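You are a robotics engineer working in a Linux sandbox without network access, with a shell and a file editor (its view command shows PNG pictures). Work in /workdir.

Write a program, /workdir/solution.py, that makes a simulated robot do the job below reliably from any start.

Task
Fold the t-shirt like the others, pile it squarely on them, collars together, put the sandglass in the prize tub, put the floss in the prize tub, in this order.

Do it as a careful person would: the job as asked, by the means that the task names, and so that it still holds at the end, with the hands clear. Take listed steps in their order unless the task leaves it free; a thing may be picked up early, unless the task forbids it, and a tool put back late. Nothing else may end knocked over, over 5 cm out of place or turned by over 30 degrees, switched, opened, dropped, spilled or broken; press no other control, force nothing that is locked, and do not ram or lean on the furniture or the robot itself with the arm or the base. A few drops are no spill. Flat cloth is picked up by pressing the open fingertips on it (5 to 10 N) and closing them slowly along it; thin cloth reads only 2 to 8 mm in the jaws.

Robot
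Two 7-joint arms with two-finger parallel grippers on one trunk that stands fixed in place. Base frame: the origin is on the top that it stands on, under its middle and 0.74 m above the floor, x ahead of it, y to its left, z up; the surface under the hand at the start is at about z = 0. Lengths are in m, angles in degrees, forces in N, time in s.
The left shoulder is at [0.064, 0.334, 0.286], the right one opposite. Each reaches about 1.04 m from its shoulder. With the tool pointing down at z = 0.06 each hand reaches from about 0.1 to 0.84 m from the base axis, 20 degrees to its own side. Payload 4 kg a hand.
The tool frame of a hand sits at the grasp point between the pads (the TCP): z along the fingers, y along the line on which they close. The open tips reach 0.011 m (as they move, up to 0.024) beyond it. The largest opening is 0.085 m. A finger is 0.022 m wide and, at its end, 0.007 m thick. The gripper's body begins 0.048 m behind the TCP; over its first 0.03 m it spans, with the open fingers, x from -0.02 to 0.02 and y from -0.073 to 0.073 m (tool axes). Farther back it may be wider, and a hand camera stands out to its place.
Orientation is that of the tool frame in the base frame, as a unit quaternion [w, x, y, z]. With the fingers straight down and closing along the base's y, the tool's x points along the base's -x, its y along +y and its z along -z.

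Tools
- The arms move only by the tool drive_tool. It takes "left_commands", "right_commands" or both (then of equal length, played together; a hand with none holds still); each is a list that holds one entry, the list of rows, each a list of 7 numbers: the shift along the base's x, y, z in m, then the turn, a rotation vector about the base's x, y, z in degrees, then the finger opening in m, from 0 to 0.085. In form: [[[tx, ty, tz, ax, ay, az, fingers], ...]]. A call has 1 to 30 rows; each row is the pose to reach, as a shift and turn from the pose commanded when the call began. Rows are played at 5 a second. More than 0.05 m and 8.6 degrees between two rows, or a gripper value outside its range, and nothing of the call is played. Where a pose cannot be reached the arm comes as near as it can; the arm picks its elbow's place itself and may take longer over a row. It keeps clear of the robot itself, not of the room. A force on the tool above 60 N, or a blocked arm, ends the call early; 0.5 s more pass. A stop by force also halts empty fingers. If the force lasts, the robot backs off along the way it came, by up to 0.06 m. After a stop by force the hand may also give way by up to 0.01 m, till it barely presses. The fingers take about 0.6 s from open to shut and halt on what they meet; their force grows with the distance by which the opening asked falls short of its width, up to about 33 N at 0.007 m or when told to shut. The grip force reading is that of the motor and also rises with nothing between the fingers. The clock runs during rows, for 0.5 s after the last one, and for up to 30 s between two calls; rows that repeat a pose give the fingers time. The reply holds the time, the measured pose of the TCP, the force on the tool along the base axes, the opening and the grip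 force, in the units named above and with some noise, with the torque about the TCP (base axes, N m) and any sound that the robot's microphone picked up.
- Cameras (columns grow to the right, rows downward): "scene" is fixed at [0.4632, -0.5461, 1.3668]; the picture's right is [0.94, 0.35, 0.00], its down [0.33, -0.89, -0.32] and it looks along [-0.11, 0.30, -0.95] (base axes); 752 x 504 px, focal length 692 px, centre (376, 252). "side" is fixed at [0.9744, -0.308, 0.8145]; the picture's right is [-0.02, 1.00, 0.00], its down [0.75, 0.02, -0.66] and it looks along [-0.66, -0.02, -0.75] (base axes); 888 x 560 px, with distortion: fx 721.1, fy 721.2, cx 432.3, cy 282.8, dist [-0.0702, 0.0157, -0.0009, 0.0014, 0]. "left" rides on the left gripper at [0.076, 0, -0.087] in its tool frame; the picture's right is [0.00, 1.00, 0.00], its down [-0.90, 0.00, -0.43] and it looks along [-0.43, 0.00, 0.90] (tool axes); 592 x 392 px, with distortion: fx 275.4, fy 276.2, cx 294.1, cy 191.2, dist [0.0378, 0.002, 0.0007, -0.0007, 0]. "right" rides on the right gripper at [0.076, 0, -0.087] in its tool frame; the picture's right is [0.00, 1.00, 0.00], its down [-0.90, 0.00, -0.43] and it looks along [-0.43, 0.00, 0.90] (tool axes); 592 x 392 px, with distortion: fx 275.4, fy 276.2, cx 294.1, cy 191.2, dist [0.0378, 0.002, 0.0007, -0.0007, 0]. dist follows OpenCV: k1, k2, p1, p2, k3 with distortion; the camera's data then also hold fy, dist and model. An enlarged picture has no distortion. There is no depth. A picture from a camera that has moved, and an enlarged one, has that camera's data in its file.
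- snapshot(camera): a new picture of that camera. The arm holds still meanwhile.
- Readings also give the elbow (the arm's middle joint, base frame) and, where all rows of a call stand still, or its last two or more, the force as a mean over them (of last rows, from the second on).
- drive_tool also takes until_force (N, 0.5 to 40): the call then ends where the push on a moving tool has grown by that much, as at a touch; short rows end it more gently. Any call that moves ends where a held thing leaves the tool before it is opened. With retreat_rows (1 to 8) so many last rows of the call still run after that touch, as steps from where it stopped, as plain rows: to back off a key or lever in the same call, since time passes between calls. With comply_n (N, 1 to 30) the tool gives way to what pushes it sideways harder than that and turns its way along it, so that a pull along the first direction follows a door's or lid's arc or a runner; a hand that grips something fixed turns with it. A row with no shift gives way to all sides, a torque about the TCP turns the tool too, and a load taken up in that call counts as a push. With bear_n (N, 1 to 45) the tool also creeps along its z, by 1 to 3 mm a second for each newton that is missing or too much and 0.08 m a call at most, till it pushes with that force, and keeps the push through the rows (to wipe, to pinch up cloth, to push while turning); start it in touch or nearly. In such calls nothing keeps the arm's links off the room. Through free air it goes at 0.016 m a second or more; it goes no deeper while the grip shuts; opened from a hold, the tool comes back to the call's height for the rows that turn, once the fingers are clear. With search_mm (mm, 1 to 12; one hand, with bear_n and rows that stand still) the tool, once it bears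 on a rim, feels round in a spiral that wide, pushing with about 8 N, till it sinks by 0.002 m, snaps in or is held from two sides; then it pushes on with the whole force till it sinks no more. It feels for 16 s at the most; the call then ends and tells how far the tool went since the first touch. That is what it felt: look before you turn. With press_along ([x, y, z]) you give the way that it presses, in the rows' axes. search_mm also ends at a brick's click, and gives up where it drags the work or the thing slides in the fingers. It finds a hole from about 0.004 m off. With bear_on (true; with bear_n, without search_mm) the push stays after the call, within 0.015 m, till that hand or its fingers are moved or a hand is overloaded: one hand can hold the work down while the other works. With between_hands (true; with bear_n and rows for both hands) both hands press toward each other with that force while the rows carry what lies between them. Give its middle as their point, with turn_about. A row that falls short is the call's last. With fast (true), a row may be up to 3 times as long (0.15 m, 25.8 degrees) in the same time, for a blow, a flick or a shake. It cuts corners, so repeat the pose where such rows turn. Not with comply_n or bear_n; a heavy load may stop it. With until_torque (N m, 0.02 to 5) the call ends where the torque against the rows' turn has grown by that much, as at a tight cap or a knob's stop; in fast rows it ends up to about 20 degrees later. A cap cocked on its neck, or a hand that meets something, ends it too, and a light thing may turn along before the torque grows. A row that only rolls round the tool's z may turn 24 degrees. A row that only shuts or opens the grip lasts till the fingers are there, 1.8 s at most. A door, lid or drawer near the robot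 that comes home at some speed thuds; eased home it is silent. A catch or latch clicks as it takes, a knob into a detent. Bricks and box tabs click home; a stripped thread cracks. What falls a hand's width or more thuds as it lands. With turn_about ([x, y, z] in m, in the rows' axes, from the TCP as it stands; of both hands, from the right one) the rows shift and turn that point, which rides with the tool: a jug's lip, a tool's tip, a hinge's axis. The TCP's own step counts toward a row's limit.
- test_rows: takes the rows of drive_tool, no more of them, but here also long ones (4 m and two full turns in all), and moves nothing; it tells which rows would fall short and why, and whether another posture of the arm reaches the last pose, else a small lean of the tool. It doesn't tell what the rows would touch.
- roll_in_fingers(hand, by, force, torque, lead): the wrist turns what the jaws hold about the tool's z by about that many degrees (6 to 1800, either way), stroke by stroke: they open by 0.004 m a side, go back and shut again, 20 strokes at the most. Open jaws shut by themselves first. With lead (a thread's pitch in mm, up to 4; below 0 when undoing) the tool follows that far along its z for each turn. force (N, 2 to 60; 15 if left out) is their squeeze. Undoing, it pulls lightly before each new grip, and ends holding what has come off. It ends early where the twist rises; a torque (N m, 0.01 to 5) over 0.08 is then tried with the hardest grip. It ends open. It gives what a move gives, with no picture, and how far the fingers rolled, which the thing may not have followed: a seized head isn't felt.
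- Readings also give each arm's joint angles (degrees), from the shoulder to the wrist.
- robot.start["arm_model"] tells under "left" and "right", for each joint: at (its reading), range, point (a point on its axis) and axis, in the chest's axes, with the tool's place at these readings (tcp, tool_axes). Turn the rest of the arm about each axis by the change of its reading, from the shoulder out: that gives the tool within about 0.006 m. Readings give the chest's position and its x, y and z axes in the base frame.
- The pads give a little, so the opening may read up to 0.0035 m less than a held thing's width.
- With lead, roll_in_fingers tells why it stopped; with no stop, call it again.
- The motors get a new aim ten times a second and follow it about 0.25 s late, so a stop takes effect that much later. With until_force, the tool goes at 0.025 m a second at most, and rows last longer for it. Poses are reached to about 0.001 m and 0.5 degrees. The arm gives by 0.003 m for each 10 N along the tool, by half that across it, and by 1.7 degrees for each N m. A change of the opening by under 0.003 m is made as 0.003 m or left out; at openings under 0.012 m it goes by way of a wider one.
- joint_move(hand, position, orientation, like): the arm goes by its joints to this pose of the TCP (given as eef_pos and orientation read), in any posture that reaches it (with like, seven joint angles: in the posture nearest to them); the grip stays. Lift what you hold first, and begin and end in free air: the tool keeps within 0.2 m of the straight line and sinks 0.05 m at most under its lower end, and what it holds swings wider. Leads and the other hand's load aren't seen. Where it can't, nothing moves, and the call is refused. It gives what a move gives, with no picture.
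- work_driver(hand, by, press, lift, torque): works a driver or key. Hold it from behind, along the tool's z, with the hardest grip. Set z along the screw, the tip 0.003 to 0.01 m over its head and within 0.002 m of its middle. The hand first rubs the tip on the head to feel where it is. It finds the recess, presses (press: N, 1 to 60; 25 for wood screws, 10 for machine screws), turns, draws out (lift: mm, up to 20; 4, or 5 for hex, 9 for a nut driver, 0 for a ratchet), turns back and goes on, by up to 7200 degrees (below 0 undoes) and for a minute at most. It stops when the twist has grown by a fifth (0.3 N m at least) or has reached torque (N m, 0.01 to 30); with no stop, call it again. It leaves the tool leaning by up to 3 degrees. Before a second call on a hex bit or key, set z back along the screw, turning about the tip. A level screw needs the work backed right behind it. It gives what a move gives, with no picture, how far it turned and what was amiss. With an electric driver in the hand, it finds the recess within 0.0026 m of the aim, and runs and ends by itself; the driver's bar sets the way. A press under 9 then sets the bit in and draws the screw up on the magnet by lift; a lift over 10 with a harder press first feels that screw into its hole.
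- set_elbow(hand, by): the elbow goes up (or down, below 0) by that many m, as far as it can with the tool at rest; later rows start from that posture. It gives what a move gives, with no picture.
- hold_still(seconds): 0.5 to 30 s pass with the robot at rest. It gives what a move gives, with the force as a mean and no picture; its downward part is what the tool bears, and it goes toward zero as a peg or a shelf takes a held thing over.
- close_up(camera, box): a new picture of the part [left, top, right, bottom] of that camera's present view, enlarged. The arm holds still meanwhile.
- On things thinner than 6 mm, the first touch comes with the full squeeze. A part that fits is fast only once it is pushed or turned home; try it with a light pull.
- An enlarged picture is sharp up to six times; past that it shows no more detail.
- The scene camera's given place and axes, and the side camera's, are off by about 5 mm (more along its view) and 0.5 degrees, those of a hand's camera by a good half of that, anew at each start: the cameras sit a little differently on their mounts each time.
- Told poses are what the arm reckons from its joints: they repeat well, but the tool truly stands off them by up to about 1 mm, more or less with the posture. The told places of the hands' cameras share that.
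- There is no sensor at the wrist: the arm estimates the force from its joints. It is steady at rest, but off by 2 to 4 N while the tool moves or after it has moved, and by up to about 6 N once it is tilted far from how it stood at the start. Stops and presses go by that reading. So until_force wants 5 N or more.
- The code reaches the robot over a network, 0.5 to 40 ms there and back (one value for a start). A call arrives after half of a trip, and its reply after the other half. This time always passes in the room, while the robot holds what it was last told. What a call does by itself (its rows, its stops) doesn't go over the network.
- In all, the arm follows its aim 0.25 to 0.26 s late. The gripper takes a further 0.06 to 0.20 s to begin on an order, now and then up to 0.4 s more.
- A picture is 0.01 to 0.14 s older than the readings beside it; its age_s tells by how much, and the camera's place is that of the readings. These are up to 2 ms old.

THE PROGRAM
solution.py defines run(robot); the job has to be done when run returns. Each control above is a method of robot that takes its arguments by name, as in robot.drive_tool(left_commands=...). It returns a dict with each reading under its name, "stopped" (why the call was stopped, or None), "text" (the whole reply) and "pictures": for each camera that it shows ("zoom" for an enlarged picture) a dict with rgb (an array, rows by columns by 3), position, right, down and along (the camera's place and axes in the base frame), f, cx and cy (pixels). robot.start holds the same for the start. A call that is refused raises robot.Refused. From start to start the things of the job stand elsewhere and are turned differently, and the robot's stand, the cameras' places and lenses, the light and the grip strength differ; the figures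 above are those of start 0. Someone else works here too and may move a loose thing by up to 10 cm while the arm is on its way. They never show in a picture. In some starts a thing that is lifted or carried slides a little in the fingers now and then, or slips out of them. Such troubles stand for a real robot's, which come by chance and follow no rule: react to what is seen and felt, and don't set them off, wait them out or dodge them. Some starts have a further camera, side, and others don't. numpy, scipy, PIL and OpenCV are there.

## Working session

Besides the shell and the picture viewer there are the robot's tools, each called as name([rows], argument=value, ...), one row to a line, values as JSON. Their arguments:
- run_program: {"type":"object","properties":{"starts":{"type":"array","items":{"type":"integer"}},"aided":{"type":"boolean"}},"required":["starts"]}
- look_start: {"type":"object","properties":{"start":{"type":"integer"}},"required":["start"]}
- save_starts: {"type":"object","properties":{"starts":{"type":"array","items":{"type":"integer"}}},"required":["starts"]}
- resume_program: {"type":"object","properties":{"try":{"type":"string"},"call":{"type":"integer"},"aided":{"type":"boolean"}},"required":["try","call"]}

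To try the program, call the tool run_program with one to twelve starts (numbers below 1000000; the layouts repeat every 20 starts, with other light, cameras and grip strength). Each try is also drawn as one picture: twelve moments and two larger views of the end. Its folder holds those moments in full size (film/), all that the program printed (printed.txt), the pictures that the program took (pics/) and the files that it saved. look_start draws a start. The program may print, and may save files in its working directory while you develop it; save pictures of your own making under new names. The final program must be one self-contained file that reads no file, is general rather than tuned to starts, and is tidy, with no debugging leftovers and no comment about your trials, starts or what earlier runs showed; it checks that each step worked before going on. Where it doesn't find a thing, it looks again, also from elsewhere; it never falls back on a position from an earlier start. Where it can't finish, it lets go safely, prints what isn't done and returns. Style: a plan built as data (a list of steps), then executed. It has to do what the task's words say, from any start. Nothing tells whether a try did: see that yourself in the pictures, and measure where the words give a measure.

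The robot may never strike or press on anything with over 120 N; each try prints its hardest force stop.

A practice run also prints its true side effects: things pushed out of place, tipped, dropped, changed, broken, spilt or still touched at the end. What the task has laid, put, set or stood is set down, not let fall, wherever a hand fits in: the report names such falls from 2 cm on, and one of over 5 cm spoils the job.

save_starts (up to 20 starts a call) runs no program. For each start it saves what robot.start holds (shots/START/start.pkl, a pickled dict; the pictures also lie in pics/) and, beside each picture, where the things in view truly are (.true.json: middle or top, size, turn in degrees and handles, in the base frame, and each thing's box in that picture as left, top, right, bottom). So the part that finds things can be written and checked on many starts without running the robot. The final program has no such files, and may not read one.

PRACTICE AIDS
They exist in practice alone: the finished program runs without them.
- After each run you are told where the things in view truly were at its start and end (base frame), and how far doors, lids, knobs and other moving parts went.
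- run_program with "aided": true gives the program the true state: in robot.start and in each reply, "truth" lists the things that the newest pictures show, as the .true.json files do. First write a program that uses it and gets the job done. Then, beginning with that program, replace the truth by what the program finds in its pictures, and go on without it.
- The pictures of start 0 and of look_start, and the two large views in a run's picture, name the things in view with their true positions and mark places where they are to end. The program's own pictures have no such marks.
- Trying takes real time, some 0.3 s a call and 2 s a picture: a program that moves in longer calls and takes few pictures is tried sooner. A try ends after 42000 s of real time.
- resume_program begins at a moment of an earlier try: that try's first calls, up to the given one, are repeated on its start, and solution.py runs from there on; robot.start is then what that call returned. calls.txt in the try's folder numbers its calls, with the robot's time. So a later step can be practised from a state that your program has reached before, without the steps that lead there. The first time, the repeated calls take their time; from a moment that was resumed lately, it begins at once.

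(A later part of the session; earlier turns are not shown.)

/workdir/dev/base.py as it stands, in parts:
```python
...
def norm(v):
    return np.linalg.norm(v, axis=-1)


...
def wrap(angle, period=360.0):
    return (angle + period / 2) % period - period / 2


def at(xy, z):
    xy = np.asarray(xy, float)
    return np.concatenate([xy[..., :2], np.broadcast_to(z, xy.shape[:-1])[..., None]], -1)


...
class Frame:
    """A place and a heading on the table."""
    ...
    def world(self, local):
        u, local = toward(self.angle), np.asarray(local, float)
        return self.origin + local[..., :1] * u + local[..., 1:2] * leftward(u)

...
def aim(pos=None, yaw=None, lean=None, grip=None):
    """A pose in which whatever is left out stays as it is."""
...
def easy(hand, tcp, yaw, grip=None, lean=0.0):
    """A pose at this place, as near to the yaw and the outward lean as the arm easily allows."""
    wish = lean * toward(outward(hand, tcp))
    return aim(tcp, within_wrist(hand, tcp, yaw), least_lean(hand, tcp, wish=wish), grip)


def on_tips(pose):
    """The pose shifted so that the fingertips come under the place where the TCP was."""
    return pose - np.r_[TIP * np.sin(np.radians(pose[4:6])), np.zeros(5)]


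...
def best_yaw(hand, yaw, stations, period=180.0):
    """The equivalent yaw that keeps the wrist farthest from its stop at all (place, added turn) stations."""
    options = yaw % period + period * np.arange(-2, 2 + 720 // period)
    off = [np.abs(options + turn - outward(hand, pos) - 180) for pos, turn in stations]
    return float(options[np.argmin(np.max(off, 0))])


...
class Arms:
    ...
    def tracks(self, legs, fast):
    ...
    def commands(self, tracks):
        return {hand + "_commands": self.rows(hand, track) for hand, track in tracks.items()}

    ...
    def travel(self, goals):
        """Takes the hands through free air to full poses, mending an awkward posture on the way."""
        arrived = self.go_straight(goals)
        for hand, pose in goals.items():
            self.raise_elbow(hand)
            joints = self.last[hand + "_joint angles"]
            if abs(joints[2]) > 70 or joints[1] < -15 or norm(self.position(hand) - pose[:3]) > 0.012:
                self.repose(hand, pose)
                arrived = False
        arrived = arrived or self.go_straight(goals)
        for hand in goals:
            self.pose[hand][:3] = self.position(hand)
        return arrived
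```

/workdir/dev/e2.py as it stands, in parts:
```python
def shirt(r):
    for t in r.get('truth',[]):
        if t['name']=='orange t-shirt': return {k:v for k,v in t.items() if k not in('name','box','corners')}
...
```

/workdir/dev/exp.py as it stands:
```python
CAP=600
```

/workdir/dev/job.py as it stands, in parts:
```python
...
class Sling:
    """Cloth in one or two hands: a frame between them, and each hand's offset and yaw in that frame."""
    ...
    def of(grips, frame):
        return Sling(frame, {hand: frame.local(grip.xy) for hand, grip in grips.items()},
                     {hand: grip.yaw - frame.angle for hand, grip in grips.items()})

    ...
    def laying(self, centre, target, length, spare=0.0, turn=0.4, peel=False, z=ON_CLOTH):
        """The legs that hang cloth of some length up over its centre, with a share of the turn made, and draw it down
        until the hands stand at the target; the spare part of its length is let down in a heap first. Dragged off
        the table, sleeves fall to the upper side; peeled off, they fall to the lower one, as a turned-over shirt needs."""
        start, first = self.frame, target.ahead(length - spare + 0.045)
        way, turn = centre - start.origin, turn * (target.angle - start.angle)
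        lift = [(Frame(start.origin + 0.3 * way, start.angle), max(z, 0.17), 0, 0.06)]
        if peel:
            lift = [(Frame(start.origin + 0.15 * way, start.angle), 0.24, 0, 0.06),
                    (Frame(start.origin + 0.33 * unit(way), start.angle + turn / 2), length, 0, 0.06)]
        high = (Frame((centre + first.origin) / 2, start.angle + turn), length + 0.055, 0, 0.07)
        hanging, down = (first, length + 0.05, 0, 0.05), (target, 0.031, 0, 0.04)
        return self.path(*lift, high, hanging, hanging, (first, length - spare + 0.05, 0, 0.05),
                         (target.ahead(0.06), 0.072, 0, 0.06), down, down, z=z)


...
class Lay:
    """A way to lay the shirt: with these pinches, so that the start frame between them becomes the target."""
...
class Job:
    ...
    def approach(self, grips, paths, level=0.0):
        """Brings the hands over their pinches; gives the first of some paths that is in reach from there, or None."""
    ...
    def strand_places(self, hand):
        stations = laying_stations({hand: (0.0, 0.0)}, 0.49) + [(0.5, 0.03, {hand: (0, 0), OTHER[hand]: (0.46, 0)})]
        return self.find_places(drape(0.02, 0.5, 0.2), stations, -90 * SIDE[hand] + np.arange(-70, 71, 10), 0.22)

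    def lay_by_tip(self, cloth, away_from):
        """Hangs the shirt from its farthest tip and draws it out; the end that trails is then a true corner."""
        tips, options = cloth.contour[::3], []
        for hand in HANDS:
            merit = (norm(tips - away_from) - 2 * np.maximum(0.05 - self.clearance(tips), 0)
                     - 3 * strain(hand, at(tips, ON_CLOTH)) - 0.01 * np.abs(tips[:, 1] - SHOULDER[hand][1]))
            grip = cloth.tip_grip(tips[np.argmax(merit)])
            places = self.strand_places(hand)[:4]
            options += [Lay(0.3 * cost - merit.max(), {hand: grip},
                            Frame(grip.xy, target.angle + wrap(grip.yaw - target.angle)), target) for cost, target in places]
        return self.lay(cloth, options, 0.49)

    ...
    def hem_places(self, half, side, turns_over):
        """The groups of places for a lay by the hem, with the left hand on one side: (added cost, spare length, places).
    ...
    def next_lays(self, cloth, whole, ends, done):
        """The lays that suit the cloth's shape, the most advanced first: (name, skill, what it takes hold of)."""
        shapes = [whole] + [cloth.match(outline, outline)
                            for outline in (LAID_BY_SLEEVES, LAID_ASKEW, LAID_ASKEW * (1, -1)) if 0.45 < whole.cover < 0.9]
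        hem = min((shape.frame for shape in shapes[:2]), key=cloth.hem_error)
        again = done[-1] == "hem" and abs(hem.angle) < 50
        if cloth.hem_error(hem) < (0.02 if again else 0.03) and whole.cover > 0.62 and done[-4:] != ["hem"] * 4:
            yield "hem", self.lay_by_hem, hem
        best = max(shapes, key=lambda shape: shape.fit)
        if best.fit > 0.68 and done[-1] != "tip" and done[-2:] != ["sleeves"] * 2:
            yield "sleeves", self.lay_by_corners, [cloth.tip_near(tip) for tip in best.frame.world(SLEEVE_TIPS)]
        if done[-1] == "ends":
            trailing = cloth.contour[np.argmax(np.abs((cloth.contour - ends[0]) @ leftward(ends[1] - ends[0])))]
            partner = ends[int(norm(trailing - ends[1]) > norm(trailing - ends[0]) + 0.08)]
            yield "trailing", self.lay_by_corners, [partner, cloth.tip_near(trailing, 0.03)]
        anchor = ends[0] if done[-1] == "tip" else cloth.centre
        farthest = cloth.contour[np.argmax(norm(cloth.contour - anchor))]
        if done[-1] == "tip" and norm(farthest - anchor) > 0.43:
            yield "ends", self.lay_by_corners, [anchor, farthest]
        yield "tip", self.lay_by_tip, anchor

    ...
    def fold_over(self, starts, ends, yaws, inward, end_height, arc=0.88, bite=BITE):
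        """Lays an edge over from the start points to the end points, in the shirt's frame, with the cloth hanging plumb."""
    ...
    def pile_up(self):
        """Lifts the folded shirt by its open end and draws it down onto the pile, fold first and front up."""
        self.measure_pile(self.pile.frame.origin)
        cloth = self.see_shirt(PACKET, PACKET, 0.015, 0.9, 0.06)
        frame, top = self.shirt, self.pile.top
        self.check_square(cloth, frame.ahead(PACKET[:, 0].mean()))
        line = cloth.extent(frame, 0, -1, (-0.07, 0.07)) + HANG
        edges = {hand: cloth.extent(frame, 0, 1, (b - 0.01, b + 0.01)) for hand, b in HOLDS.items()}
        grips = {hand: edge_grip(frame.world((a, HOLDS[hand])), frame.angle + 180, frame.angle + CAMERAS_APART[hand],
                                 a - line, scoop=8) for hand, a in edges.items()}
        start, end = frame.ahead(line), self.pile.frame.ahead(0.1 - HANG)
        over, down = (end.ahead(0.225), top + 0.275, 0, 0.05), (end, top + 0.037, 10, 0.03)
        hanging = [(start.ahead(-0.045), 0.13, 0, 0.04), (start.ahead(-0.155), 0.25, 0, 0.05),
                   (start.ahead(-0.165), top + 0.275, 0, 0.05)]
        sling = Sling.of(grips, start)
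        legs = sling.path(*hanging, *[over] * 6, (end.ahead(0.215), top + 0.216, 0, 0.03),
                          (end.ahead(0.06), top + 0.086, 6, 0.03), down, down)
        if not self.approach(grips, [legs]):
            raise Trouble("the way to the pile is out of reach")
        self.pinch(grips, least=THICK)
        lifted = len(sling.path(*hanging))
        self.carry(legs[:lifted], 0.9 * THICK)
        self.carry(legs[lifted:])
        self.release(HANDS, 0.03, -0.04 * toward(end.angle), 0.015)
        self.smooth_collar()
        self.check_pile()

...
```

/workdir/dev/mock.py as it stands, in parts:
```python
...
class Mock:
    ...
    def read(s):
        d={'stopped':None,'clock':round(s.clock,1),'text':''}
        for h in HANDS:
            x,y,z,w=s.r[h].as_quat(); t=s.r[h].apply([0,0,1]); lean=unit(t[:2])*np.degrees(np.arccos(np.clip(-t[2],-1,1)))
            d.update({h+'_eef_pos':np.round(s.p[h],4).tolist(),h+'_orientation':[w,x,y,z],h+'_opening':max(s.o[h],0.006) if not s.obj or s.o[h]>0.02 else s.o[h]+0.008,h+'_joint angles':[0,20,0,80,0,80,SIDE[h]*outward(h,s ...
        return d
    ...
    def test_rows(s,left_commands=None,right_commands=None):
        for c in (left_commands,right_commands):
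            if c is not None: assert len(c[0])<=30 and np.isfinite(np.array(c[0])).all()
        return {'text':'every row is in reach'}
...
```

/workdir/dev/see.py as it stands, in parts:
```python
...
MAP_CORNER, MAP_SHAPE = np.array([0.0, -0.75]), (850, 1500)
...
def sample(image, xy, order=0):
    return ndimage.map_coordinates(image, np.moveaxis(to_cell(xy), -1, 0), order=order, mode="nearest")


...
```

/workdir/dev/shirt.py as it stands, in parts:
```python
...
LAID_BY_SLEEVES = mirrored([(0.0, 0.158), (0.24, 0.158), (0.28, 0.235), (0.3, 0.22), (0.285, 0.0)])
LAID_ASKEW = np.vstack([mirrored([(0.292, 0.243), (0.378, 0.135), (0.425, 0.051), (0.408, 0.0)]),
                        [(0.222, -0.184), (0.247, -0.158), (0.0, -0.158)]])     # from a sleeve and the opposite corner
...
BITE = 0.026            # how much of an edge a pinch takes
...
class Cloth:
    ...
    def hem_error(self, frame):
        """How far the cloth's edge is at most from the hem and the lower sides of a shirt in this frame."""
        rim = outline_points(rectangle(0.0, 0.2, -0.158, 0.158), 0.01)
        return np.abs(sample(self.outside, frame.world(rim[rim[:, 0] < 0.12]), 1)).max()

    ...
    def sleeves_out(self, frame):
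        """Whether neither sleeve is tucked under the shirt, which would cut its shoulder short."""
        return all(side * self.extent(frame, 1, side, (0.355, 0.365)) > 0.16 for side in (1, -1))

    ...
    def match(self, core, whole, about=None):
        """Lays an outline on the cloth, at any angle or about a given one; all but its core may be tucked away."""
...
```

```bash
cd /workdir && for f in dev/base.py dev/see.py dev/shirt.py dev/job.py dev/plan.py; do awk 'length>120 {print FILENAME":"FNR": "$0}' $f; done
```

```text
dev/base.py:286:             return self.robot.test_rows(**self.commands({hand: np.array(t)[picks] for hand, t in tracks.items()}))["text"]
dev/base.py:303:             self.last = self.robot.joint_move(hand=hand, position=pose[:3].tolist(), orientation=[w, x, y, z], like=like)
dev/see.py:67:         layer, inside = (cv2.warpPerspective(image, warp, MAP_SHAPE[::-1], flags=cv2.INTER_LINEAR | cv2.WARP_INVERSE_MAP)
dev/shirt.py:6: SHIRT = mirrored([(0.0, 0.158), (0.255, 0.158), (0.25, 0.197), (0.328, 0.248), (0.37, 0.185), (0.437, 0.052), (0.426, 0.0)])
dev/shirt.py:100:         shade, inner = np.log(cv2.GaussianBlur(self.rgb[..., 0], (0, 0), 0.8).astype(np.float32) + 4), self.outside < -0.006
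dev/shirt.py:169:             return 0.5 * sample(near_edge, frame.world(rim), 1).mean(-1) + sample(soft_mask, frame.world(inner), 1).mean(-1)
dev/job.py:54:         the table, sleeves fall to the upper side; peeled off, they fall to the lower one, as a turned-over shirt needs."""
dev/job.py:191:         """The best frame for each angle as (cost, frame), cheapest first: the footprint and the hands at the first station
dev/job.py:200:             cost = (2 * np.maximum(0.025 - room, 0) + 0.15 * np.maximum(0.08 - room, 0) + 3 * np.maximum(0.06 - hand_room, 0)
dev/job.py:276:         for option in sorted((option for option in options if option.cost < np.inf), key=lambda option: option.cost)[:12]:
dev/job.py:279:             grips = {hand: replace(grip, yaw=best_yaw(hand, grip.yaw, [(grip.xy, 0), (ends[hand], target.angle - start.angle)]))
dev/job.py:281:             legs = self.approach(grips, (Sling.of(grips, start).laying(cloth.centre, target, length, option.spare, turn, peel)
dev/job.py:307:                             Frame(grip.xy, target.angle + wrap(grip.yaw - target.angle)), target) for cost, target in places]
dev/job.py:324:         """The groups of places for a lay by the hem, with the left hand on one side: (added cost, spare length, places).
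dev/job.py:338:         """Lays the shirt face down from its hem's corners: ready to fold, or else turned part of the way toward that."""
dev/job.py:349:                             for added, spare, places in self.hem_places(half, side, face_up) for cost, target in places[:4]]
dev/job.py:374:             flat = whole.cover > 0.985 and whole.stray < 0.012 and cloth.hem_error(frame) < 0.02 and cloth.sleeves_out(frame)
dev/job.py:390:                             for outline in (LAID_BY_SLEEVES, LAID_ASKEW, LAID_ASKEW * (1, -1)) if 0.45 < whole.cover < 0.9]
dev/job.py:420:         """Lays an edge over from the start points to the end points, in the shirt's frame, with the cloth hanging plumb."""
dev/job.py:431:             legs.append({hand: on_tips(easy(hand, at(grip.xy + ways[hand] * share, low + rise * norm(ways[hand])), grip.yaw))
dev/job.py:460:             self.fold_over({hand: (a, b)}, {hand: (a, side * 0.03)}, {hand: 180}, -90 * side, 0.042, bite=min(excess, BITE))
dev/job.py:626:             for pose in (aim(at(self.arms.pose[hand], high)), easy(hand, at(xy, high), best_yaw(hand, tub.angle, [(xy, 0)]))):
```

```bash
cd /workdir && mkdir -p old/dev_034 && cp dev/*.py old/dev_034/ && cp solution.py /tmp/before.py && python3 - <<'E'
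def sub(f, pairs):
    s=open(f).read()
    for a,b in pairs:
        assert s.count(a)==1,(f,a)
        s=s.replace(a,b)
    open(f,'w').write(s)
sub('dev/base.py',[
("""        try:
            return self.robot.test_rows(**self.commands({hand: np.array(t)[picks] for hand, t in tracks.items()}))["text"]
""","""        commands = self.commands({hand: np.array(track)[picks] for hand, track in tracks.items()})
        try:
            return self.robot.test_rows(**commands)["text"]
"""),
("""            self.last = self.robot.joint_move(hand=hand, position=pose[:3].tolist(), orientation=[w, x, y, z], like=like)
""","""            self.last = self.robot.joint_move(hand=hand, position=pose[:3].tolist(), orientation=[w, x, y, z],
                                              like=like)
"""),
("        return arrived\n\n\n","        return arrived\n\n") if open('dev/base.py').read().endswith("arrived\n\n\n") else ("        return arrived\n","        return arrived\n"),
])
sub('dev/see.py',[
("""        layer, inside = (cv2.warpPerspective(image, warp, MAP_SHAPE[::-1], flags=cv2.INTER_LINEAR | cv2.WARP_INVERSE_MAP)
""","""        flags = cv2.INTER_LINEAR | cv2.WARP_INVERSE_MAP
        layer, inside = (cv2.warpPerspective(image, warp, MAP_SHAPE[::-1], flags=flags)
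""")])
sub('dev/shirt.py',[
("(0.37, 0.185), (0.437, 0.052), (0.426, 0.0)])","(0.37, 0.185), (0.437, 0.052),\n                  (0.426, 0.0)])"),
("""        shade, inner = np.log(cv2.GaussianBlur(self.rgb[..., 0], (0, 0), 0.8).astype(np.float32) + 4), self.outside < -0.006
""","""        shade = np.log(cv2.GaussianBlur(self.rgb[..., 0], (0, 0), 0.8).astype(np.float32) + 4)
        inner = self.outside < -0.006
"""),
("""            return 0.5 * sample(near_edge, frame.world(rim), 1).mean(-1) + sample(soft_mask, frame.world(inner), 1).mean(-1)
""","""            return (0.5 * sample(near_edge, frame.world(rim), 1).mean(-1)
                    + sample(soft_mask, frame.world(inner), 1).mean(-1))
""")])
sub('dev/job.py',[
('''        """The legs that hang cloth of some length up over its centre, with a share of the turn made, and draw it down
        until the hands stand at the target; the spare part of its length is let down in a heap first. Dragged off
        the table, sleeves fall to the upper side; peeled off, they fall to the lower one, as a turned-over shirt needs."""
''','''        """The legs that hang cloth of some length up over its centre, with a share of the turn made, and draw it down
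        until the hands stand at the target; the spare part of its length is let down in a heap first.
        Dragged off the table, sleeves fall to the upper side; peeled off, they fall to the lower one,
        as a turned-over shirt needs."""
'''),
('''        """The best frame for each angle as (cost, frame), cheapest first: the footprint and the hands at the first station
        have room, all stations are easy to reach, and cloth that sways so far about the second spares the sandglass."""
''','''        """The best frame for each angle as (cost, frame), cheapest first: the footprint and the hands at the first
        station have room, all stations are easy to reach, and cloth that sways so far about the second one
        spares the sandglass."""
'''),
("""            cost = (2 * np.maximum(0.025 - room, 0) + 0.15 * np.maximum(0.08 - room, 0) + 3 * np.maximum(0.06 - hand_room, 0)
                    + np.maximum(sway - gap, 0) + 5e-5 * abs(wrap(angle, 90)))
""","""            cost = (2 * np.maximum(0.025 - room, 0) + 0.15 * np.maximum(0.08 - room, 0)
                    + 3 * np.maximum(0.06 - hand_room, 0) + np.maximum(sway - gap, 0) + 5e-5 * abs(wrap(angle, 90)))
"""),
("""        for option in sorted((option for option in options if option.cost < np.inf), key=lambda option: option.cost)[:12]:
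            start, target = option.start, option.target
""","""        possible = [option for option in options if option.cost < np.inf]
        for option in sorted(possible, key=lambda option: option.cost)[:12]:
            start, target = option.start, option.target
            whole_turn = target.angle - start.angle
"""),
("""            grips = {hand: replace(grip, yaw=best_yaw(hand, grip.yaw, [(grip.xy, 0), (ends[hand], target.angle - start.angle)]))
""","""            grips = {hand: replace(grip, yaw=best_yaw(hand, grip.yaw, [(grip.xy, 0), (ends[hand], whole_turn)]))
"""),
("""            legs = self.approach(grips, (Sling.of(grips, start).laying(cloth.centre, target, length, option.spare, turn, peel)
""","""            sling = Sling.of(grips, start)
            legs = self.approach(grips, (sling.laying(cloth.centre, target, length, option.spare, turn, peel)
"""),
("""            places = self.strand_places(hand)[:4]
            options += [Lay(0.3 * cost - merit.max(), {hand: grip},
                            Frame(grip.xy, target.angle + wrap(grip.yaw - target.angle)), target) for cost, target in places]
""","""            for cost, target in self.strand_places(hand)[:4]:
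                start = Frame(grip.xy, target.angle + wrap(grip.yaw - target.angle))
                options.append(Lay(0.3 * cost - merit.max(), {hand: grip}, start, target))
"""),
('''        """The groups of places for a lay by the hem, with the left hand on one side: (added cost, spare length, places).
''','''        """Groups of places for a lay by the hem, with the left hand on one side: (added cost, spare length, places).
'''),
('''        """Lays the shirt face down from its hem's corners: ready to fold, or else turned part of the way toward that."""
''','''        """Lays the shirt face down from its hem's corners: ready to fold, or else turned part of the way."""
'''),
("""                            for added, spare, places in self.hem_places(half, side, face_up) for cost, target in places[:4]]
""","""                            for added, spare, places in self.hem_places(half, side, face_up)
                            for cost, target in places[:4]]
"""),
("""            flat = whole.cover > 0.985 and whole.stray < 0.012 and cloth.hem_error(frame) < 0.02 and cloth.sleeves_out(frame)
""","""            flat = (whole.cover > 0.985 and whole.stray < 0.012 and cloth.hem_error(frame) < 0.02
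                    and cloth.sleeves_out(frame))
"""),
("""        shapes = [whole] + [cloth.match(outline, outline)
                            for outline in (LAID_BY_SLEEVES, LAID_ASKEW, LAID_ASKEW * (1, -1)) if 0.45 < whole.cover < 0.9]
""","""        outlines = (LAID_BY_SLEEVES, LAID_ASKEW, LAID_ASKEW * (1, -1)) if 0.45 < whole.cover < 0.9 else ()
        shapes = [whole] + [cloth.match(outline, outline) for outline in outlines]
"""),
('''        """Lays an edge over from the start points to the end points, in the shirt's frame, with the cloth hanging plumb."""
''','''        """Lays an edge over from the starts to the ends, in the shirt's frame, with the cloth hanging plumb."""
'''),
("""            legs.append({hand: on_tips(easy(hand, at(grip.xy + ways[hand] * share, low + rise * norm(ways[hand])), grip.yaw))
                         for hand, grip in grips.items()})
""","""            places = {hand: at(grips[hand].xy + way * share, low + rise * norm(way)) for hand, way in ways.items()}
            legs.append({hand: on_tips(easy(hand, places[hand], grip.yaw)) for hand, grip in grips.items()})
"""),
("""            self.fold_over({hand: (a, b)}, {hand: (a, side * 0.03)}, {hand: 180}, -90 * side, 0.042, bite=min(excess, BITE))
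""","""            self.fold_over({hand: (a, b)}, {hand: (a, side * 0.03)}, {hand: 180}, -90 * side, 0.042,
                           bite=min(excess, BITE))
"""),
("""            for pose in (aim(at(self.arms.pose[hand], high)), easy(hand, at(xy, high), best_yaw(hand, tub.angle, [(xy, 0)]))):
""","""            over_spot = easy(hand, at(xy, high), best_yaw(hand, tub.angle, [(xy, 0)]))
            for pose in (aim(at(self.arms.pose[hand], high)), over_spot):
"""),
])
E
dev/full.sh dev/exp.py && (timeout 500 python3 dev/mock.py 20 2>&1 | tail -20); cat dev/base.py dev/see.py dev/shirt.py dev/job.py dev/plan.py > solution.py; awk 'length>120 {print FILENAME": "FNR": "length}' solution.py; python3 -c "import solution"; grep -n -B3 -A1 '^# -----' solution.py | head -80; wc -l solution.py
```

```text
20 clock 179 cpu 48 lays 5 {'lay4': (0.022, 'left', [0.27, 0.08, 0.31], 5), 'lay1': (0.026, 'right', [0.35, -0.21, 0.28], 4), 'lay2': (0.027, 'right', [0.36, -0.19, 0.31], 5), 'lay3': (0.043, 'right', [0.31, -0.16, 0.31], 5)} lean 56 effort 0.0
20 clock 180 cpu 59 lays 5 {'lay3': (0.045, 'right', [0.33, -0.17, 0.34], 6), 'lay4': (0.022, 'left', [0.27, 0.08, 0.31], 5), 'lay1': (0.026, 'right', [0.35, -0.21, 0.28], 4), 'lay2': (0.027, 'right', [0.36, -0.19, 0.31], 5)} lean 56 effort 0.0
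29-    """The shirt has to be spread anew."""
30-
31-
32:# ---------------------------------------------------------------- geometry
33-
--
103-TABLE = Frame(np.zeros(2), 0.0)
104-
105-
106:# ---------------------------------------------------------------- reach
107-# A pose is [x, y, z, yaw, lean_x, lean_y, opening]: fingers down, turned by yaw (never wrapped, so that it
--
205-    return float(options[np.argmin(np.max(off, 0))])
206-
207-
208:# ---------------------------------------------------------------- motion
209-
--
330-
331-
332-
333:# ---------------------------------------------------------------- top views
334-# A top view is the table seen from straight above: rows run along x, columns along y.
--
461-    return holes[0] if holes else np.zeros(MAP_SHAPE, bool)
462-
463-
464:# ---------------------------------------------------------------- the shirt
465-# The shirt's frame has its origin in the middle of the hem and its x toward the collar.
--
675-    return found
676-
677-
678:# ---------------------------------------------------------------- looking
679-
--
722-    return aim((0.46, SIDE[hand] * 0.37, 0.26), 180.0, (0.0, 0.0))
723-
724-
725:# ---------------------------------------------------------------- handling cloth
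726-
--
1384-        self.arms.travel({hand: rest_pose(hand) for hand in HANDS})
1385-
1386-
1387:# ---------------------------------------------------------------- the plan
1388-
1426 solution.py
```

```bash
cd /workdir && python3 - <<'E'
s=open('dev/base.py').read().rstrip('\n')+'\n\n'
open('dev/base.py','w').write(s)
E
cat dev/base.py dev/see.py dev/shirt.py dev/job.py dev/plan.py > solution.py; sed -n 326,335p solution.py; python3 -c "import solution"; md5sum solution.py; cp solution.py old/clean_035.py; df -h /workdir | tail -1
```

```text
        arrived = arrived or self.go_straight(goals)
        for hand in goals:
            self.pose[hand][:3] = self.position(hand)
        return arrived



# ---------------------------------------------------------------- top views
# A top view is the table seen from straight above: rows run along x, columns along y.

f9aabd77fc75aa805925a71707b9e0da  solution.py
/dev/vda        252G  2.2G   79G   3% /
```

run_program(starts=[240,241,242,243,244,245,247,249,250,253,255,257])

```text
start 240: the program ran to its end; ended at 297 s after 183 calls; force stops 0; side effects: none; picture: runs/035_start240/film.png
truly, at the start (base frame, m): orange t-shirt middle [0.423, -0.061, 0.032], its own corners (two of the hem, then the upper outer ends) [[0.344, -0.065, 0.001], [0.416, -0.057, 0.001], [0.472, -0.159, 0.001], [0.368, 0.016, 0.001]], the middle of its top edge [0.507, -0.083, 0.005], 20% lying open; sandglass middle [0.536, -0.327, 0.041], turned -43.0 degrees; prize tub top [0.384, -0.394, 0.006], turned 111.0 degrees; floss middle [0.582, -0.369, 0.027], turned -43.0 degrees; prize tub middle [0.384, -0.394, 0.019], turned 111.0 degrees; white gift tray middle [0.561, -0.35, 0.006], turned -43.0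 degrees
truly, at the end (base frame, m): orange t-shirt middle [0.452, 0.375, 0.066], its own corners (two of the hem, then the upper outer ends) [[0.383, 0.319, 0.06], [0.363, 0.359, 0.063], [0.429, 0.402, 0.061], [0.474, 0.343, 0.06]], the middle of its top edge [0.356, 0.331, 0.054], 25% lying open; sandglass middle [0.362, -0.375, 0.041], turned -69.0 degrees; prize tub top [0.384, -0.394, 0.006], turned 111.0 degrees; floss middle [0.399, -0.409, 0.027], turned -68.0 degrees; folded orange t-shirt middle [0.439, 0.368, 0.041], turned 122.0 degrees; folded orange t-shirt middle [0.443, 0.37, 0.02], turned 119.0 degrees; white pile board middle [0.451, 0.372, 0.005], turned 120.0 degrees; prize tub middle [0.384, -0.394, 0.019], turned 111.0 degrees; white gift tray middle [0.561, -0.35, 0.006], turned -43.0 degrees

start 241: the program ran to its end; ended at 754 s after 452 calls; force stops 0; side effects: none; picture: runs/035_start241/film.png
truly, at the start (base frame, m): orange t-shirt middle [0.467, 0.021, 0.032], its own corners (two of the hem, then the upper outer ends) [[0.546, 0.025, 0.001], [0.474, 0.017, 0.001], [0.418, 0.119, 0.001], [0.522, -0.056, 0.001]], the middle of its top edge [0.383, 0.043, 0.005], 21% lying open; sandglass middle [0.606, -0.323, 0.041], turned -90.0 degrees; prize tub top [0.454, -0.288, 0.006], turned 106.0 degrees; floss middle [0.605, -0.385, 0.027], turned -90.0 degrees; prize tub middle [0.454, -0.288, 0.019], turned 106.0 degrees; white gift tray middle [0.605, -0.357, 0.006], turned -90.0 degrees
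truly, at the end (base frame, m): orange t-shirt middle [0.533, 0.479, 0.065], its own corners (two of the hem, then the upper outer ends) [[0.431, 0.434, 0.07], [0.439, 0.503, 0.063], [0.531, 0.539, 0.067], [0.513, 0.495, 0.071]], the middle of its top edge [0.433, 0.473, 0.063], 26% lying open; sandglass middle [0.43, -0.267, 0.041], turned 106.0 degrees; prize tub top [0.454, -0.288, 0.006], turned 106.0 degrees; floss middle [0.468, -0.304, 0.027], turned -74.0 degrees; folded orange t-shirt middle [0.517, 0.477, 0.041], turned 93.0 degrees; prize tub middle [0.454, -0.288, 0.019], turned 106.0 degrees; folded orange t-shirt middle [0.517, 0.472, 0.02], turned 90.0 degrees; white pile board middle [0.536, 0.472, 0.005], turned 90.0 degrees; white gift tray middle [0.605, -0.357, 0.006], turned -90.0 degrees
truly, parts that move: locker six door turns from 0 (shut) to 88 (open) degrees: 0 at the start, 0 to 0 on the way, 0 at the end; lab mailer left inner wall turns from 90 (shut) to 0 (open) degrees: 0 at the start, 0 to 0 on the way, 0 at the end
lay it on the pile: the front of the folded shirt is not smooth and straight
spread the t-shirt face down: the shirt had to be taken off the pile
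lay it on the pile: the front of the folded shirt is not smooth and straight
spread the t-shirt face down: the shirt had to be taken off the pile

start 242: the program ran to its end; ended at 299 s after 184 calls; force stops 0; side effects: none; picture: runs/035_start242/film.png
truly, at the start (base frame, m): orange t-shirt middle [0.467, -0.079, 0.032], its own corners (two of the hem, then the upper outer ends) [[0.546, -0.075, 0.001], [0.474, -0.083, 0.001], [0.418, 0.019, 0.001], [0.522, -0.156, 0.001]], the middle of its top edge [0.383, -0.057, 0.005], 21% lying open; sandglass middle [0.577, -0.342, 0.041], turned 43.0 degrees; prize tub top [0.447, -0.36, 0.006], turned 78.0 degrees; floss middle [0.622, -0.3, 0.027], turned 43.0 degrees; prize tub middle [0.447, -0.36, 0.019], turned 78.0 degrees; white gift tray middle [0.602, -0.319, 0.006], turned 43.0 degrees
truly, at the end (base frame, m): orange t-shirt middle [0.528, 0.341, 0.065], its own corners (two of the hem, then the upper outer ends) [[0.435, 0.298, 0.074], [0.419, 0.356, 0.068], [0.534, 0.376, 0.06], [0.492, 0.386, 0.067]], the middle of its top edge [0.421, 0.319, 0.073], 26% lying open; sandglass middle [0.423, -0.38, 0.041], turned 79.0 degrees; prize tub top [0.447, -0.36, 0.006], turned 78.0 degrees; floss middle [0.458, -0.341, 0.027], turned 79.0 degrees; folded orange t-shirt middle [0.513, 0.338, 0.041], turned 102.0 degrees; prize tub middle [0.447, -0.36, 0.019], turned 78.0 degrees; folded orange t-shirt middle [0.514, 0.329, 0.02], turned 100.0 degrees; white pile board middle [0.527, 0.338, 0.005], turned 101.0 degrees; white gift tray middle [0.602, -0.319, 0.006], turned 43.0 degrees; locker six door middle [0.244, 0.728, 0.367], turned to 0.0 degrees (shut 0.0, open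 88.0)
truly, parts that move: locker six door turns from 0 (shut) to 88 (open) degrees: 0 at the start, 0 to 0 on the way, 0 at the end

start 243: the program ran to its end; ended at 305 s after 187 calls; force stops 0; side effects: none; picture: runs/035_start243/film.png
truly, at the start (base frame, m): orange t-shirt middle [0.42, -0.107, 0.035], its own corners (two of the hem, then the upper outer ends) [[0.427, -0.063, 0.001], [0.447, -0.113, 0.002], [0.429, -0.223, 0.001], [0.362, -0.067, 0.001]], the middle of its top edge [0.419, -0.137, 0.056], 19% lying open; sandglass middle [0.579, -0.453, 0.041], turned -84.0 degrees; prize tub top [0.45, -0.384, 0.006], turned -93.0 degrees; floss middle [0.585, -0.515, 0.027], turned -84.0 degrees; white gift tray middle [0.582, -0.487, 0.006], turned -84.0 degrees; prize tub middle [0.45, -0.384, 0.019], turned -93.0 degrees
truly, at the end (base frame, m): orange t-shirt middle [0.456, 0.331, 0.065], its own corners (two of the hem, then the upper outer ends) [[0.39, 0.235, 0.069], [0.352, 0.299, 0.063], [0.461, 0.34, 0.056], [0.486, 0.324, 0.068]], the middle of its top edge [0.371, 0.278, 0.063], 27% lying open; sandglass middle [0.436, -0.358, 0.041], turned -92.0 degrees; prize tub top [0.45, -0.384, 0.006], turned -93.0 degrees; floss middle [0.458, -0.405, 0.027], turned -92.0 degrees; folded orange t-shirt middle [0.442, 0.32, 0.041], turned 122.0 degrees; folded orange t-shirt middle [0.447, 0.321, 0.02], turned 119.0 degrees; prize tub middle [0.45, -0.384, 0.019], turned -93.0 degrees; white pile board middle [0.453, 0.321, 0.005], turned 120.0 degrees; white gift tray middle [0.582, -0.487, 0.006], turned -84.0 degrees; locker six door middle [0.194, 0.678, 0.367], turned to 0.0 degrees (shut 0.0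, open 88.0)
truly, parts that move: locker six door turns from 0 (shut) to 88 (open) degrees: 0 at the start, 0 to 0 on the way, 0 at the end

start 244: the program ran to its end; ended at 314 s after 189 calls; force stops 0; side effects: none; picture: runs/035_start244/film.png
truly, at the start (base frame, m): orange t-shirt middle [0.423, -0.111, 0.032], its own corners (two of the hem, then the upper outer ends) [[0.344, -0.115, 0.001], [0.416, -0.107, 0.001], [0.472, -0.209, 0.001], [0.368, -0.034, 0.001]], the middle of its top edge [0.507, -0.133, 0.005], 20% lying open; sandglass middle [0.582, -0.39, 0.041], turned -132.0 degrees; prize tub top [0.38, -0.437, 0.006], turned 104.0 degrees; floss middle [0.541, -0.436, 0.027], turned -132.0 degrees; prize tub middle [0.38, -0.437, 0.019], turned 104.0 degrees; white gift tray middle [0.559, -0.415, 0.006], turned -132.0 degrees; folded orange t-shirt middle [0.434, 0.326, 0.041], turned 81.0 degrees; folded orange t-shirt middle [0.436, 0.328, 0.02], turned 78.0 degrees
truly, at the end (base frame, m): orange t-shirt middle [0.438, 0.324, 0.065], its own corners (two of the hem, then the upper outer ends) [[0.33, 0.314, 0.065], [0.362, 0.369, 0.062], [0.437, 0.381, 0.062], [0.407, 0.343, 0.073]], the middle of its top edge [0.341, 0.343, 0.058], 25% lying open; sandglass middle [0.359, -0.412, 0.041], turned 103.0 degrees; prize tub top [0.38, -0.437, 0.006], turned 104.0 degrees; floss middle [0.393, -0.453, 0.027], turned 103.0 degrees; folded orange t-shirt middle [0.426, 0.329, 0.041], turned 81.0 degrees; folded orange t-shirt middle [0.428, 0.331, 0.02], turned 78.0 degrees; white pile board middle [0.436, 0.323, 0.005], turned 79.0 degrees; prize tub middle [0.38, -0.437, 0.019], turned 104.0 degrees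; white gift tray middle [0.559, -0.415, 0.006], turned -132.0 degrees

start 245: the program ran to its end; ended at 299 s after 187 calls; force stops 0; side effects: none; picture: runs/035_start245/film.png
truly, at the start (base frame, m): orange t-shirt middle [0.37, -0.033, 0.035], its own corners (two of the hem, then the upper outer ends) [[0.363, -0.077, 0.001], [0.343, -0.027, 0.002], [0.361, 0.083, 0.001], [0.428, -0.073, 0.001]], the middle of its top edge [0.371, -0.003, 0.056], 18% lying open; sandglass middle [0.515, -0.373, 0.041], turned 57.0 degrees; prize tub top [0.368, -0.311, 0.006], turned 89.0 degrees; floss middle [0.548, -0.321, 0.027], turned 57.0 degrees; white gift tray middle [0.533, -0.345, 0.006], turned 57.0 degrees; prize tub middle [0.368, -0.311, 0.019], turned 89.0 degrees
truly, at the end (base frame, m): orange t-shirt middle [0.494, 0.417, 0.065], its own corners (two of the hem, then the upper outer ends) [[0.402, 0.4, 0.064], [0.387, 0.438, 0.066], [0.504, 0.405, 0.056], [0.48, 0.45, 0.073]], the middle of its top edge [0.394, 0.419, 0.072], 26% lying open; sandglass middle [0.349, -0.279, 0.041], turned 89.0 degrees; prize tub top [0.368, -0.311, 0.006], turned 89.0 degrees; floss middle [0.373, -0.325, 0.027], turned 89.0 degrees; folded orange t-shirt middle [0.47, 0.421, 0.041], turned 89.0 degrees; folded orange t-shirt middle [0.472, 0.419, 0.02], turned 87.0 degrees; white pile board middle [0.481, 0.416, 0.005], turned 87.0 degrees; white gift tray middle [0.533, -0.345, 0.006], turned 57.0 degrees; prize tub middle [0.368, -0.311, 0.019], turned 89.0 degrees

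start 247: the program ran to its end; ended at 297 s after 182 calls; force stops 0; side effects: none; picture: runs/035_start247/film.png
truly, at the start (base frame, m): orange t-shirt middle [0.42, -0.033, 0.035], its own corners (two of the hem, then the upper outer ends) [[0.413, -0.077, 0.001], [0.393, -0.027, 0.002], [0.411, 0.083, 0.001], [0.478, -0.073, 0.001]], the middle of its top edge [0.421, -0.003, 0.056], 18% lying open; sandglass middle [0.539, -0.237, 0.041], turned -90.0 degrees; prize tub top [0.397, -0.289, 0.006], turned 73.0 degrees; floss middle [0.538, -0.299, 0.027], turned -90.0 degrees; prize tub middle [0.397, -0.289, 0.019], turned 73.0 degrees; white gift tray middle [0.539, -0.271, 0.006], turned -90.0 degrees
truly, at the end (base frame, m): orange t-shirt middle [0.521, 0.396, 0.067], its own corners (two of the hem, then the upper outer ends) [[0.438, 0.396, 0.066], [0.426, 0.433, 0.058], [0.523, 0.405, 0.056], [0.522, 0.318, 0.076]], the middle of its top edge [0.411, 0.416, 0.06], 26% lying open; sandglass middle [0.373, -0.307, 0.041], turned -106.0 degrees; prize tub top [0.397, -0.289, 0.006], turned 73.0 degrees; floss middle [0.41, -0.27, 0.027], turned -106.0 degrees; folded orange t-shirt middle [0.502, 0.402, 0.041], turned 81.0 degrees; folded orange t-shirt middle [0.503, 0.404, 0.02], turned 79.0 degrees; white pile board middle [0.511, 0.396, 0.005], turned 79.0 degrees; prize tub middle [0.397, -0.289, 0.019], turned 73.0 degrees; white gift tray middle [0.539, -0.271, 0.006], turned -90.0 degrees

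start 249: the program ran to its end; ended at 286 s after 179 calls; force stops 0; side effects: none; picture: runs/035_start249/film.png
truly, at the start (base frame, m): orange t-shirt middle [0.423, -0.111, 0.032], its own corners (two of the hem, then the upper outer ends) [[0.344, -0.115, 0.001], [0.416, -0.107, 0.001], [0.472, -0.209, 0.001], [0.368, -0.034, 0.001]], the middle of its top edge [0.507, -0.133, 0.005], 20% lying open; sandglass middle [0.527, -0.405, 0.041], turned -38.0 degrees; prize tub top [0.396, -0.437, 0.006], turned 99.0 degrees; floss middle [0.576, -0.443, 0.027], turned -38.0 degrees; prize tub middle [0.396, -0.437, 0.019], turned 99.0 degrees; white gift tray middle [0.554, -0.426, 0.006], turned -38.0 degrees
truly, at the end (base frame, m): orange t-shirt middle [0.492, 0.299, 0.065], its own corners (two of the hem, then the upper outer ends) [[0.39, 0.294, 0.062], [0.407, 0.347, 0.059], [0.495, 0.346, 0.061], [0.486, 0.274, 0.061]], the middle of its top edge [0.389, 0.318, 0.068], 26% lying open; sandglass middle [0.372, -0.413, 0.041], turned -81.0 degrees; prize tub top [0.396, -0.437, 0.006], turned 99.0 degrees; floss middle [0.406, -0.454, 0.027], turned -81.0 degrees; folded orange t-shirt middle [0.482, 0.304, 0.041], turned 82.0 degrees; folded orange t-shirt middle [0.483, 0.307, 0.02], turned 79.0 degrees; prize tub middle [0.396, -0.437, 0.019], turned 99.0 degrees; white pile board middle [0.492, 0.298, 0.005], turned 80.0 degrees; white gift tray middle [0.554, -0.426, 0.006], turned -38.0 degrees

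start 250: the program ran to its end; ended at 562 s after 332 calls; force stops 0; side effects: none; picture: runs/035_start250/film.png
truly, at the start (base frame, m): orange t-shirt middle [0.47, -0.033, 0.035], its own corners (two of the hem, then the upper outer ends) [[0.463, -0.077, 0.001], [0.443, -0.027, 0.002], [0.461, 0.083, 0.001], [0.528, -0.073, 0.001]], the middle of its top edge [0.471, -0.003, 0.056], 18% lying open; sandglass middle [0.63, -0.298, 0.041], turned 146.0 degrees; prize tub top [0.425, -0.341, 0.006], turned 104.0 degrees; floss middle [0.579, -0.263, 0.027], turned 146.0 degrees; white gift tray middle [0.602, -0.279, 0.006], turned 146.0 degrees; prize tub middle [0.425, -0.341, 0.019], turned 104.0 degrees
truly, at the end (base frame, m): orange t-shirt middle [0.478, 0.37, 0.064], its own corners (two of the hem, then the upper outer ends) [[0.372, 0.392, 0.065], [0.399, 0.429, 0.074], [0.435, 0.34, 0.062], [0.463, 0.406, 0.064]], the middle of its top edge [0.388, 0.414, 0.076], 26% lying open; sandglass middle [0.412, -0.37, 0.041], turned 104.0 degrees; prize tub top [0.425, -0.341, 0.006], turned 104.0 degrees; floss middle [0.424, -0.32, 0.027], turned 103.0 degrees; folded orange t-shirt middle [0.462, 0.38, 0.041], turned 65.0 degrees; folded orange t-shirt middle [0.464, 0.371, 0.02], turned 62.0 degrees; prize tub middle [0.425, -0.341, 0.019], turned 104.0 degrees; white pile board middle [0.484, 0.365, 0.005], turned 65.0 degrees; white gift tray middle [0.602, -0.279, 0.006], turned 146.0 degrees
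truly, parts that move: locker six door turns from 0 (shut) to 88 (open) degrees: 0 at the start, 0 to 0 on the way, 0 at the end
lay it on the pile: the folded shirt does not lie square
spread the t-shirt face down: the shirt had to be taken off the pile

start 253: the program ran to its end; ended at 298 s after 182 calls; force stops 0; side effects: none; picture: runs/035_start253/film.png
truly, at the start (base frame, m): orange t-shirt middle [0.37, -0.033, 0.035], its own corners (two of the hem, then the upper outer ends) [[0.363, -0.077, 0.001], [0.343, -0.027, 0.002], [0.361, 0.083, 0.001], [0.428, -0.073, 0.001]], the middle of its top edge [0.371, -0.003, 0.056], 18% lying open; sandglass middle [0.56, -0.409, 0.041], turned 151.0 degrees; prize tub top [0.354, -0.339, 0.006], turned 80.0 degrees; floss middle [0.506, -0.379, 0.027], turned 151.0 degrees; prize tub middle [0.354, -0.339, 0.019], turned 80.0 degrees; white gift tray middle [0.531, -0.392, 0.006], turned 151.0 degrees
truly, at the end (base frame, m): orange t-shirt middle [0.429, 0.406, 0.064], its own corners (two of the hem, then the upper outer ends) [[0.351, 0.319, 0.065], [0.319, 0.37, 0.066], [0.454, 0.364, 0.061], [0.393, 0.403, 0.062]], the middle of its top edge [0.34, 0.351, 0.063], 27% lying open; sandglass middle [0.342, -0.308, 0.041], turned -98.0 degrees; prize tub top [0.354, -0.339, 0.006], turned 80.0 degrees; floss middle [0.359, -0.357, 0.027], turned -99.0 degrees; folded orange t-shirt middle [0.408, 0.405, 0.041], turned 122.0 degrees; folded orange t-shirt middle [0.412, 0.407, 0.02], turned 119.0 degrees; white pile board middle [0.42, 0.408, 0.005], turned 120.0 degrees; white gift tray middle [0.531, -0.392, 0.006], turned 151.0 degrees; prize tub middle [0.354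, -0.339, 0.019], turned 80.0 degrees
truly, parts that move: locker six door turns from 0 (shut) to 88 (open) degrees: 0 at the start, 0 to 0 on the way, 0 at the end

start 255: the program ran to its end; ended at 686 s after 391 calls; force stops 0; side effects: none; picture: runs/035_start255/film.png
truly, at the start (base frame, m): orange t-shirt middle [0.473, -0.011, 0.032], its own corners (two of the hem, then the upper outer ends) [[0.394, -0.015, 0.001], [0.466, -0.007, 0.001], [0.522, -0.109, 0.001], [0.418, 0.066, 0.001]], the middle of its top edge [0.557, -0.033, 0.005], 20% lying open; sandglass middle [0.574, -0.329, 0.041], turned 83.0 degrees; prize tub top [0.448, -0.286, 0.006], turned 86.0 degrees; floss middle [0.582, -0.267, 0.027], turned 83.0 degrees; prize tub middle [0.448, -0.286, 0.019], turned 86.0 degrees; white gift tray middle [0.578, -0.295, 0.006], turned 83.0 degrees
truly, at the end (base frame, m): orange t-shirt middle [0.531, 0.42, 0.065], its own corners (two of the hem, then the upper outer ends) [[0.427, 0.385, 0.068], [0.431, 0.436, 0.066], [0.504, 0.458, 0.063], [0.522, 0.391, 0.06]], the middle of its top edge [0.427, 0.401, 0.065], 25% lying open; sandglass middle [0.431, -0.311, 0.041], turned 92.0 degrees; prize tub top [0.448, -0.286, 0.006], turned 86.0 degrees; floss middle [0.46, -0.267, 0.027], turned 86.0 degrees; folded orange t-shirt middle [0.518, 0.422, 0.041], turned 99.0 degrees; folded orange t-shirt middle [0.518, 0.413, 0.02], turned 97.0 degrees; prize tub middle [0.448, -0.286, 0.019], turned 86.0 degrees; white pile board middle [0.538, 0.42, 0.005], turned 98.0 degrees; white gift tray middle [0.578, -0.295, 0.006], turned 83.0 degrees
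lay it on the pile: the front of the folded shirt is not smooth and straight
spread the t-shirt face down: the shirt had to be taken off the pile

start 257: the program ran to its end; ended at 280 s after 176 calls; force stops 0; side effects: none; picture: runs/035_start257/film.png
truly, at the start (base frame, m): orange t-shirt middle [0.47, 0.067, 0.035], its own corners (two of the hem, then the upper outer ends) [[0.463, 0.023, 0.001], [0.443, 0.073, 0.002], [0.461, 0.183, 0.001], [0.528, 0.027, 0.001]], the middle of its top edge [0.471, 0.097, 0.056], 18% lying open; sandglass middle [0.609, -0.221, 0.041], turned 104.0 degrees; prize tub top [0.435, -0.248, 0.006], turned 74.0 degrees; floss middle [0.594, -0.161, 0.027], turned 104.0 degrees; prize tub middle [0.435, -0.248, 0.019], turned 74.0 degrees; white gift tray middle [0.601, -0.188, 0.006], turned 104.0 degrees
truly, at the end (base frame, m): orange t-shirt middle [0.504, 0.515, 0.065], its own corners (two of the hem, then the upper outer ends) [[0.42, 0.452, 0.064], [0.397, 0.523, 0.057], [0.471, 0.567, 0.061], [0.513, 0.472, 0.061]], the middle of its top edge [0.399, 0.487, 0.056], 26% lying open; sandglass middle [0.414, -0.269, 0.041], turned -106.0 degrees; prize tub top [0.435, -0.248, 0.006], turned 74.0 degrees; floss middle [0.45, -0.23, 0.027], turned 75.0 degrees; folded orange t-shirt middle [0.486, 0.512, 0.041], turned 107.0 degrees; prize tub middle [0.435, -0.248, 0.019], turned 74.0 degrees; folded orange t-shirt middle [0.488, 0.505, 0.02], turned 104.0 degrees; white pile board middle [0.498, 0.512, 0.005], turned 105.0 degrees; white gift tray middle [0.601, -0.188, 0.006], turned 104.0 degrees
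```

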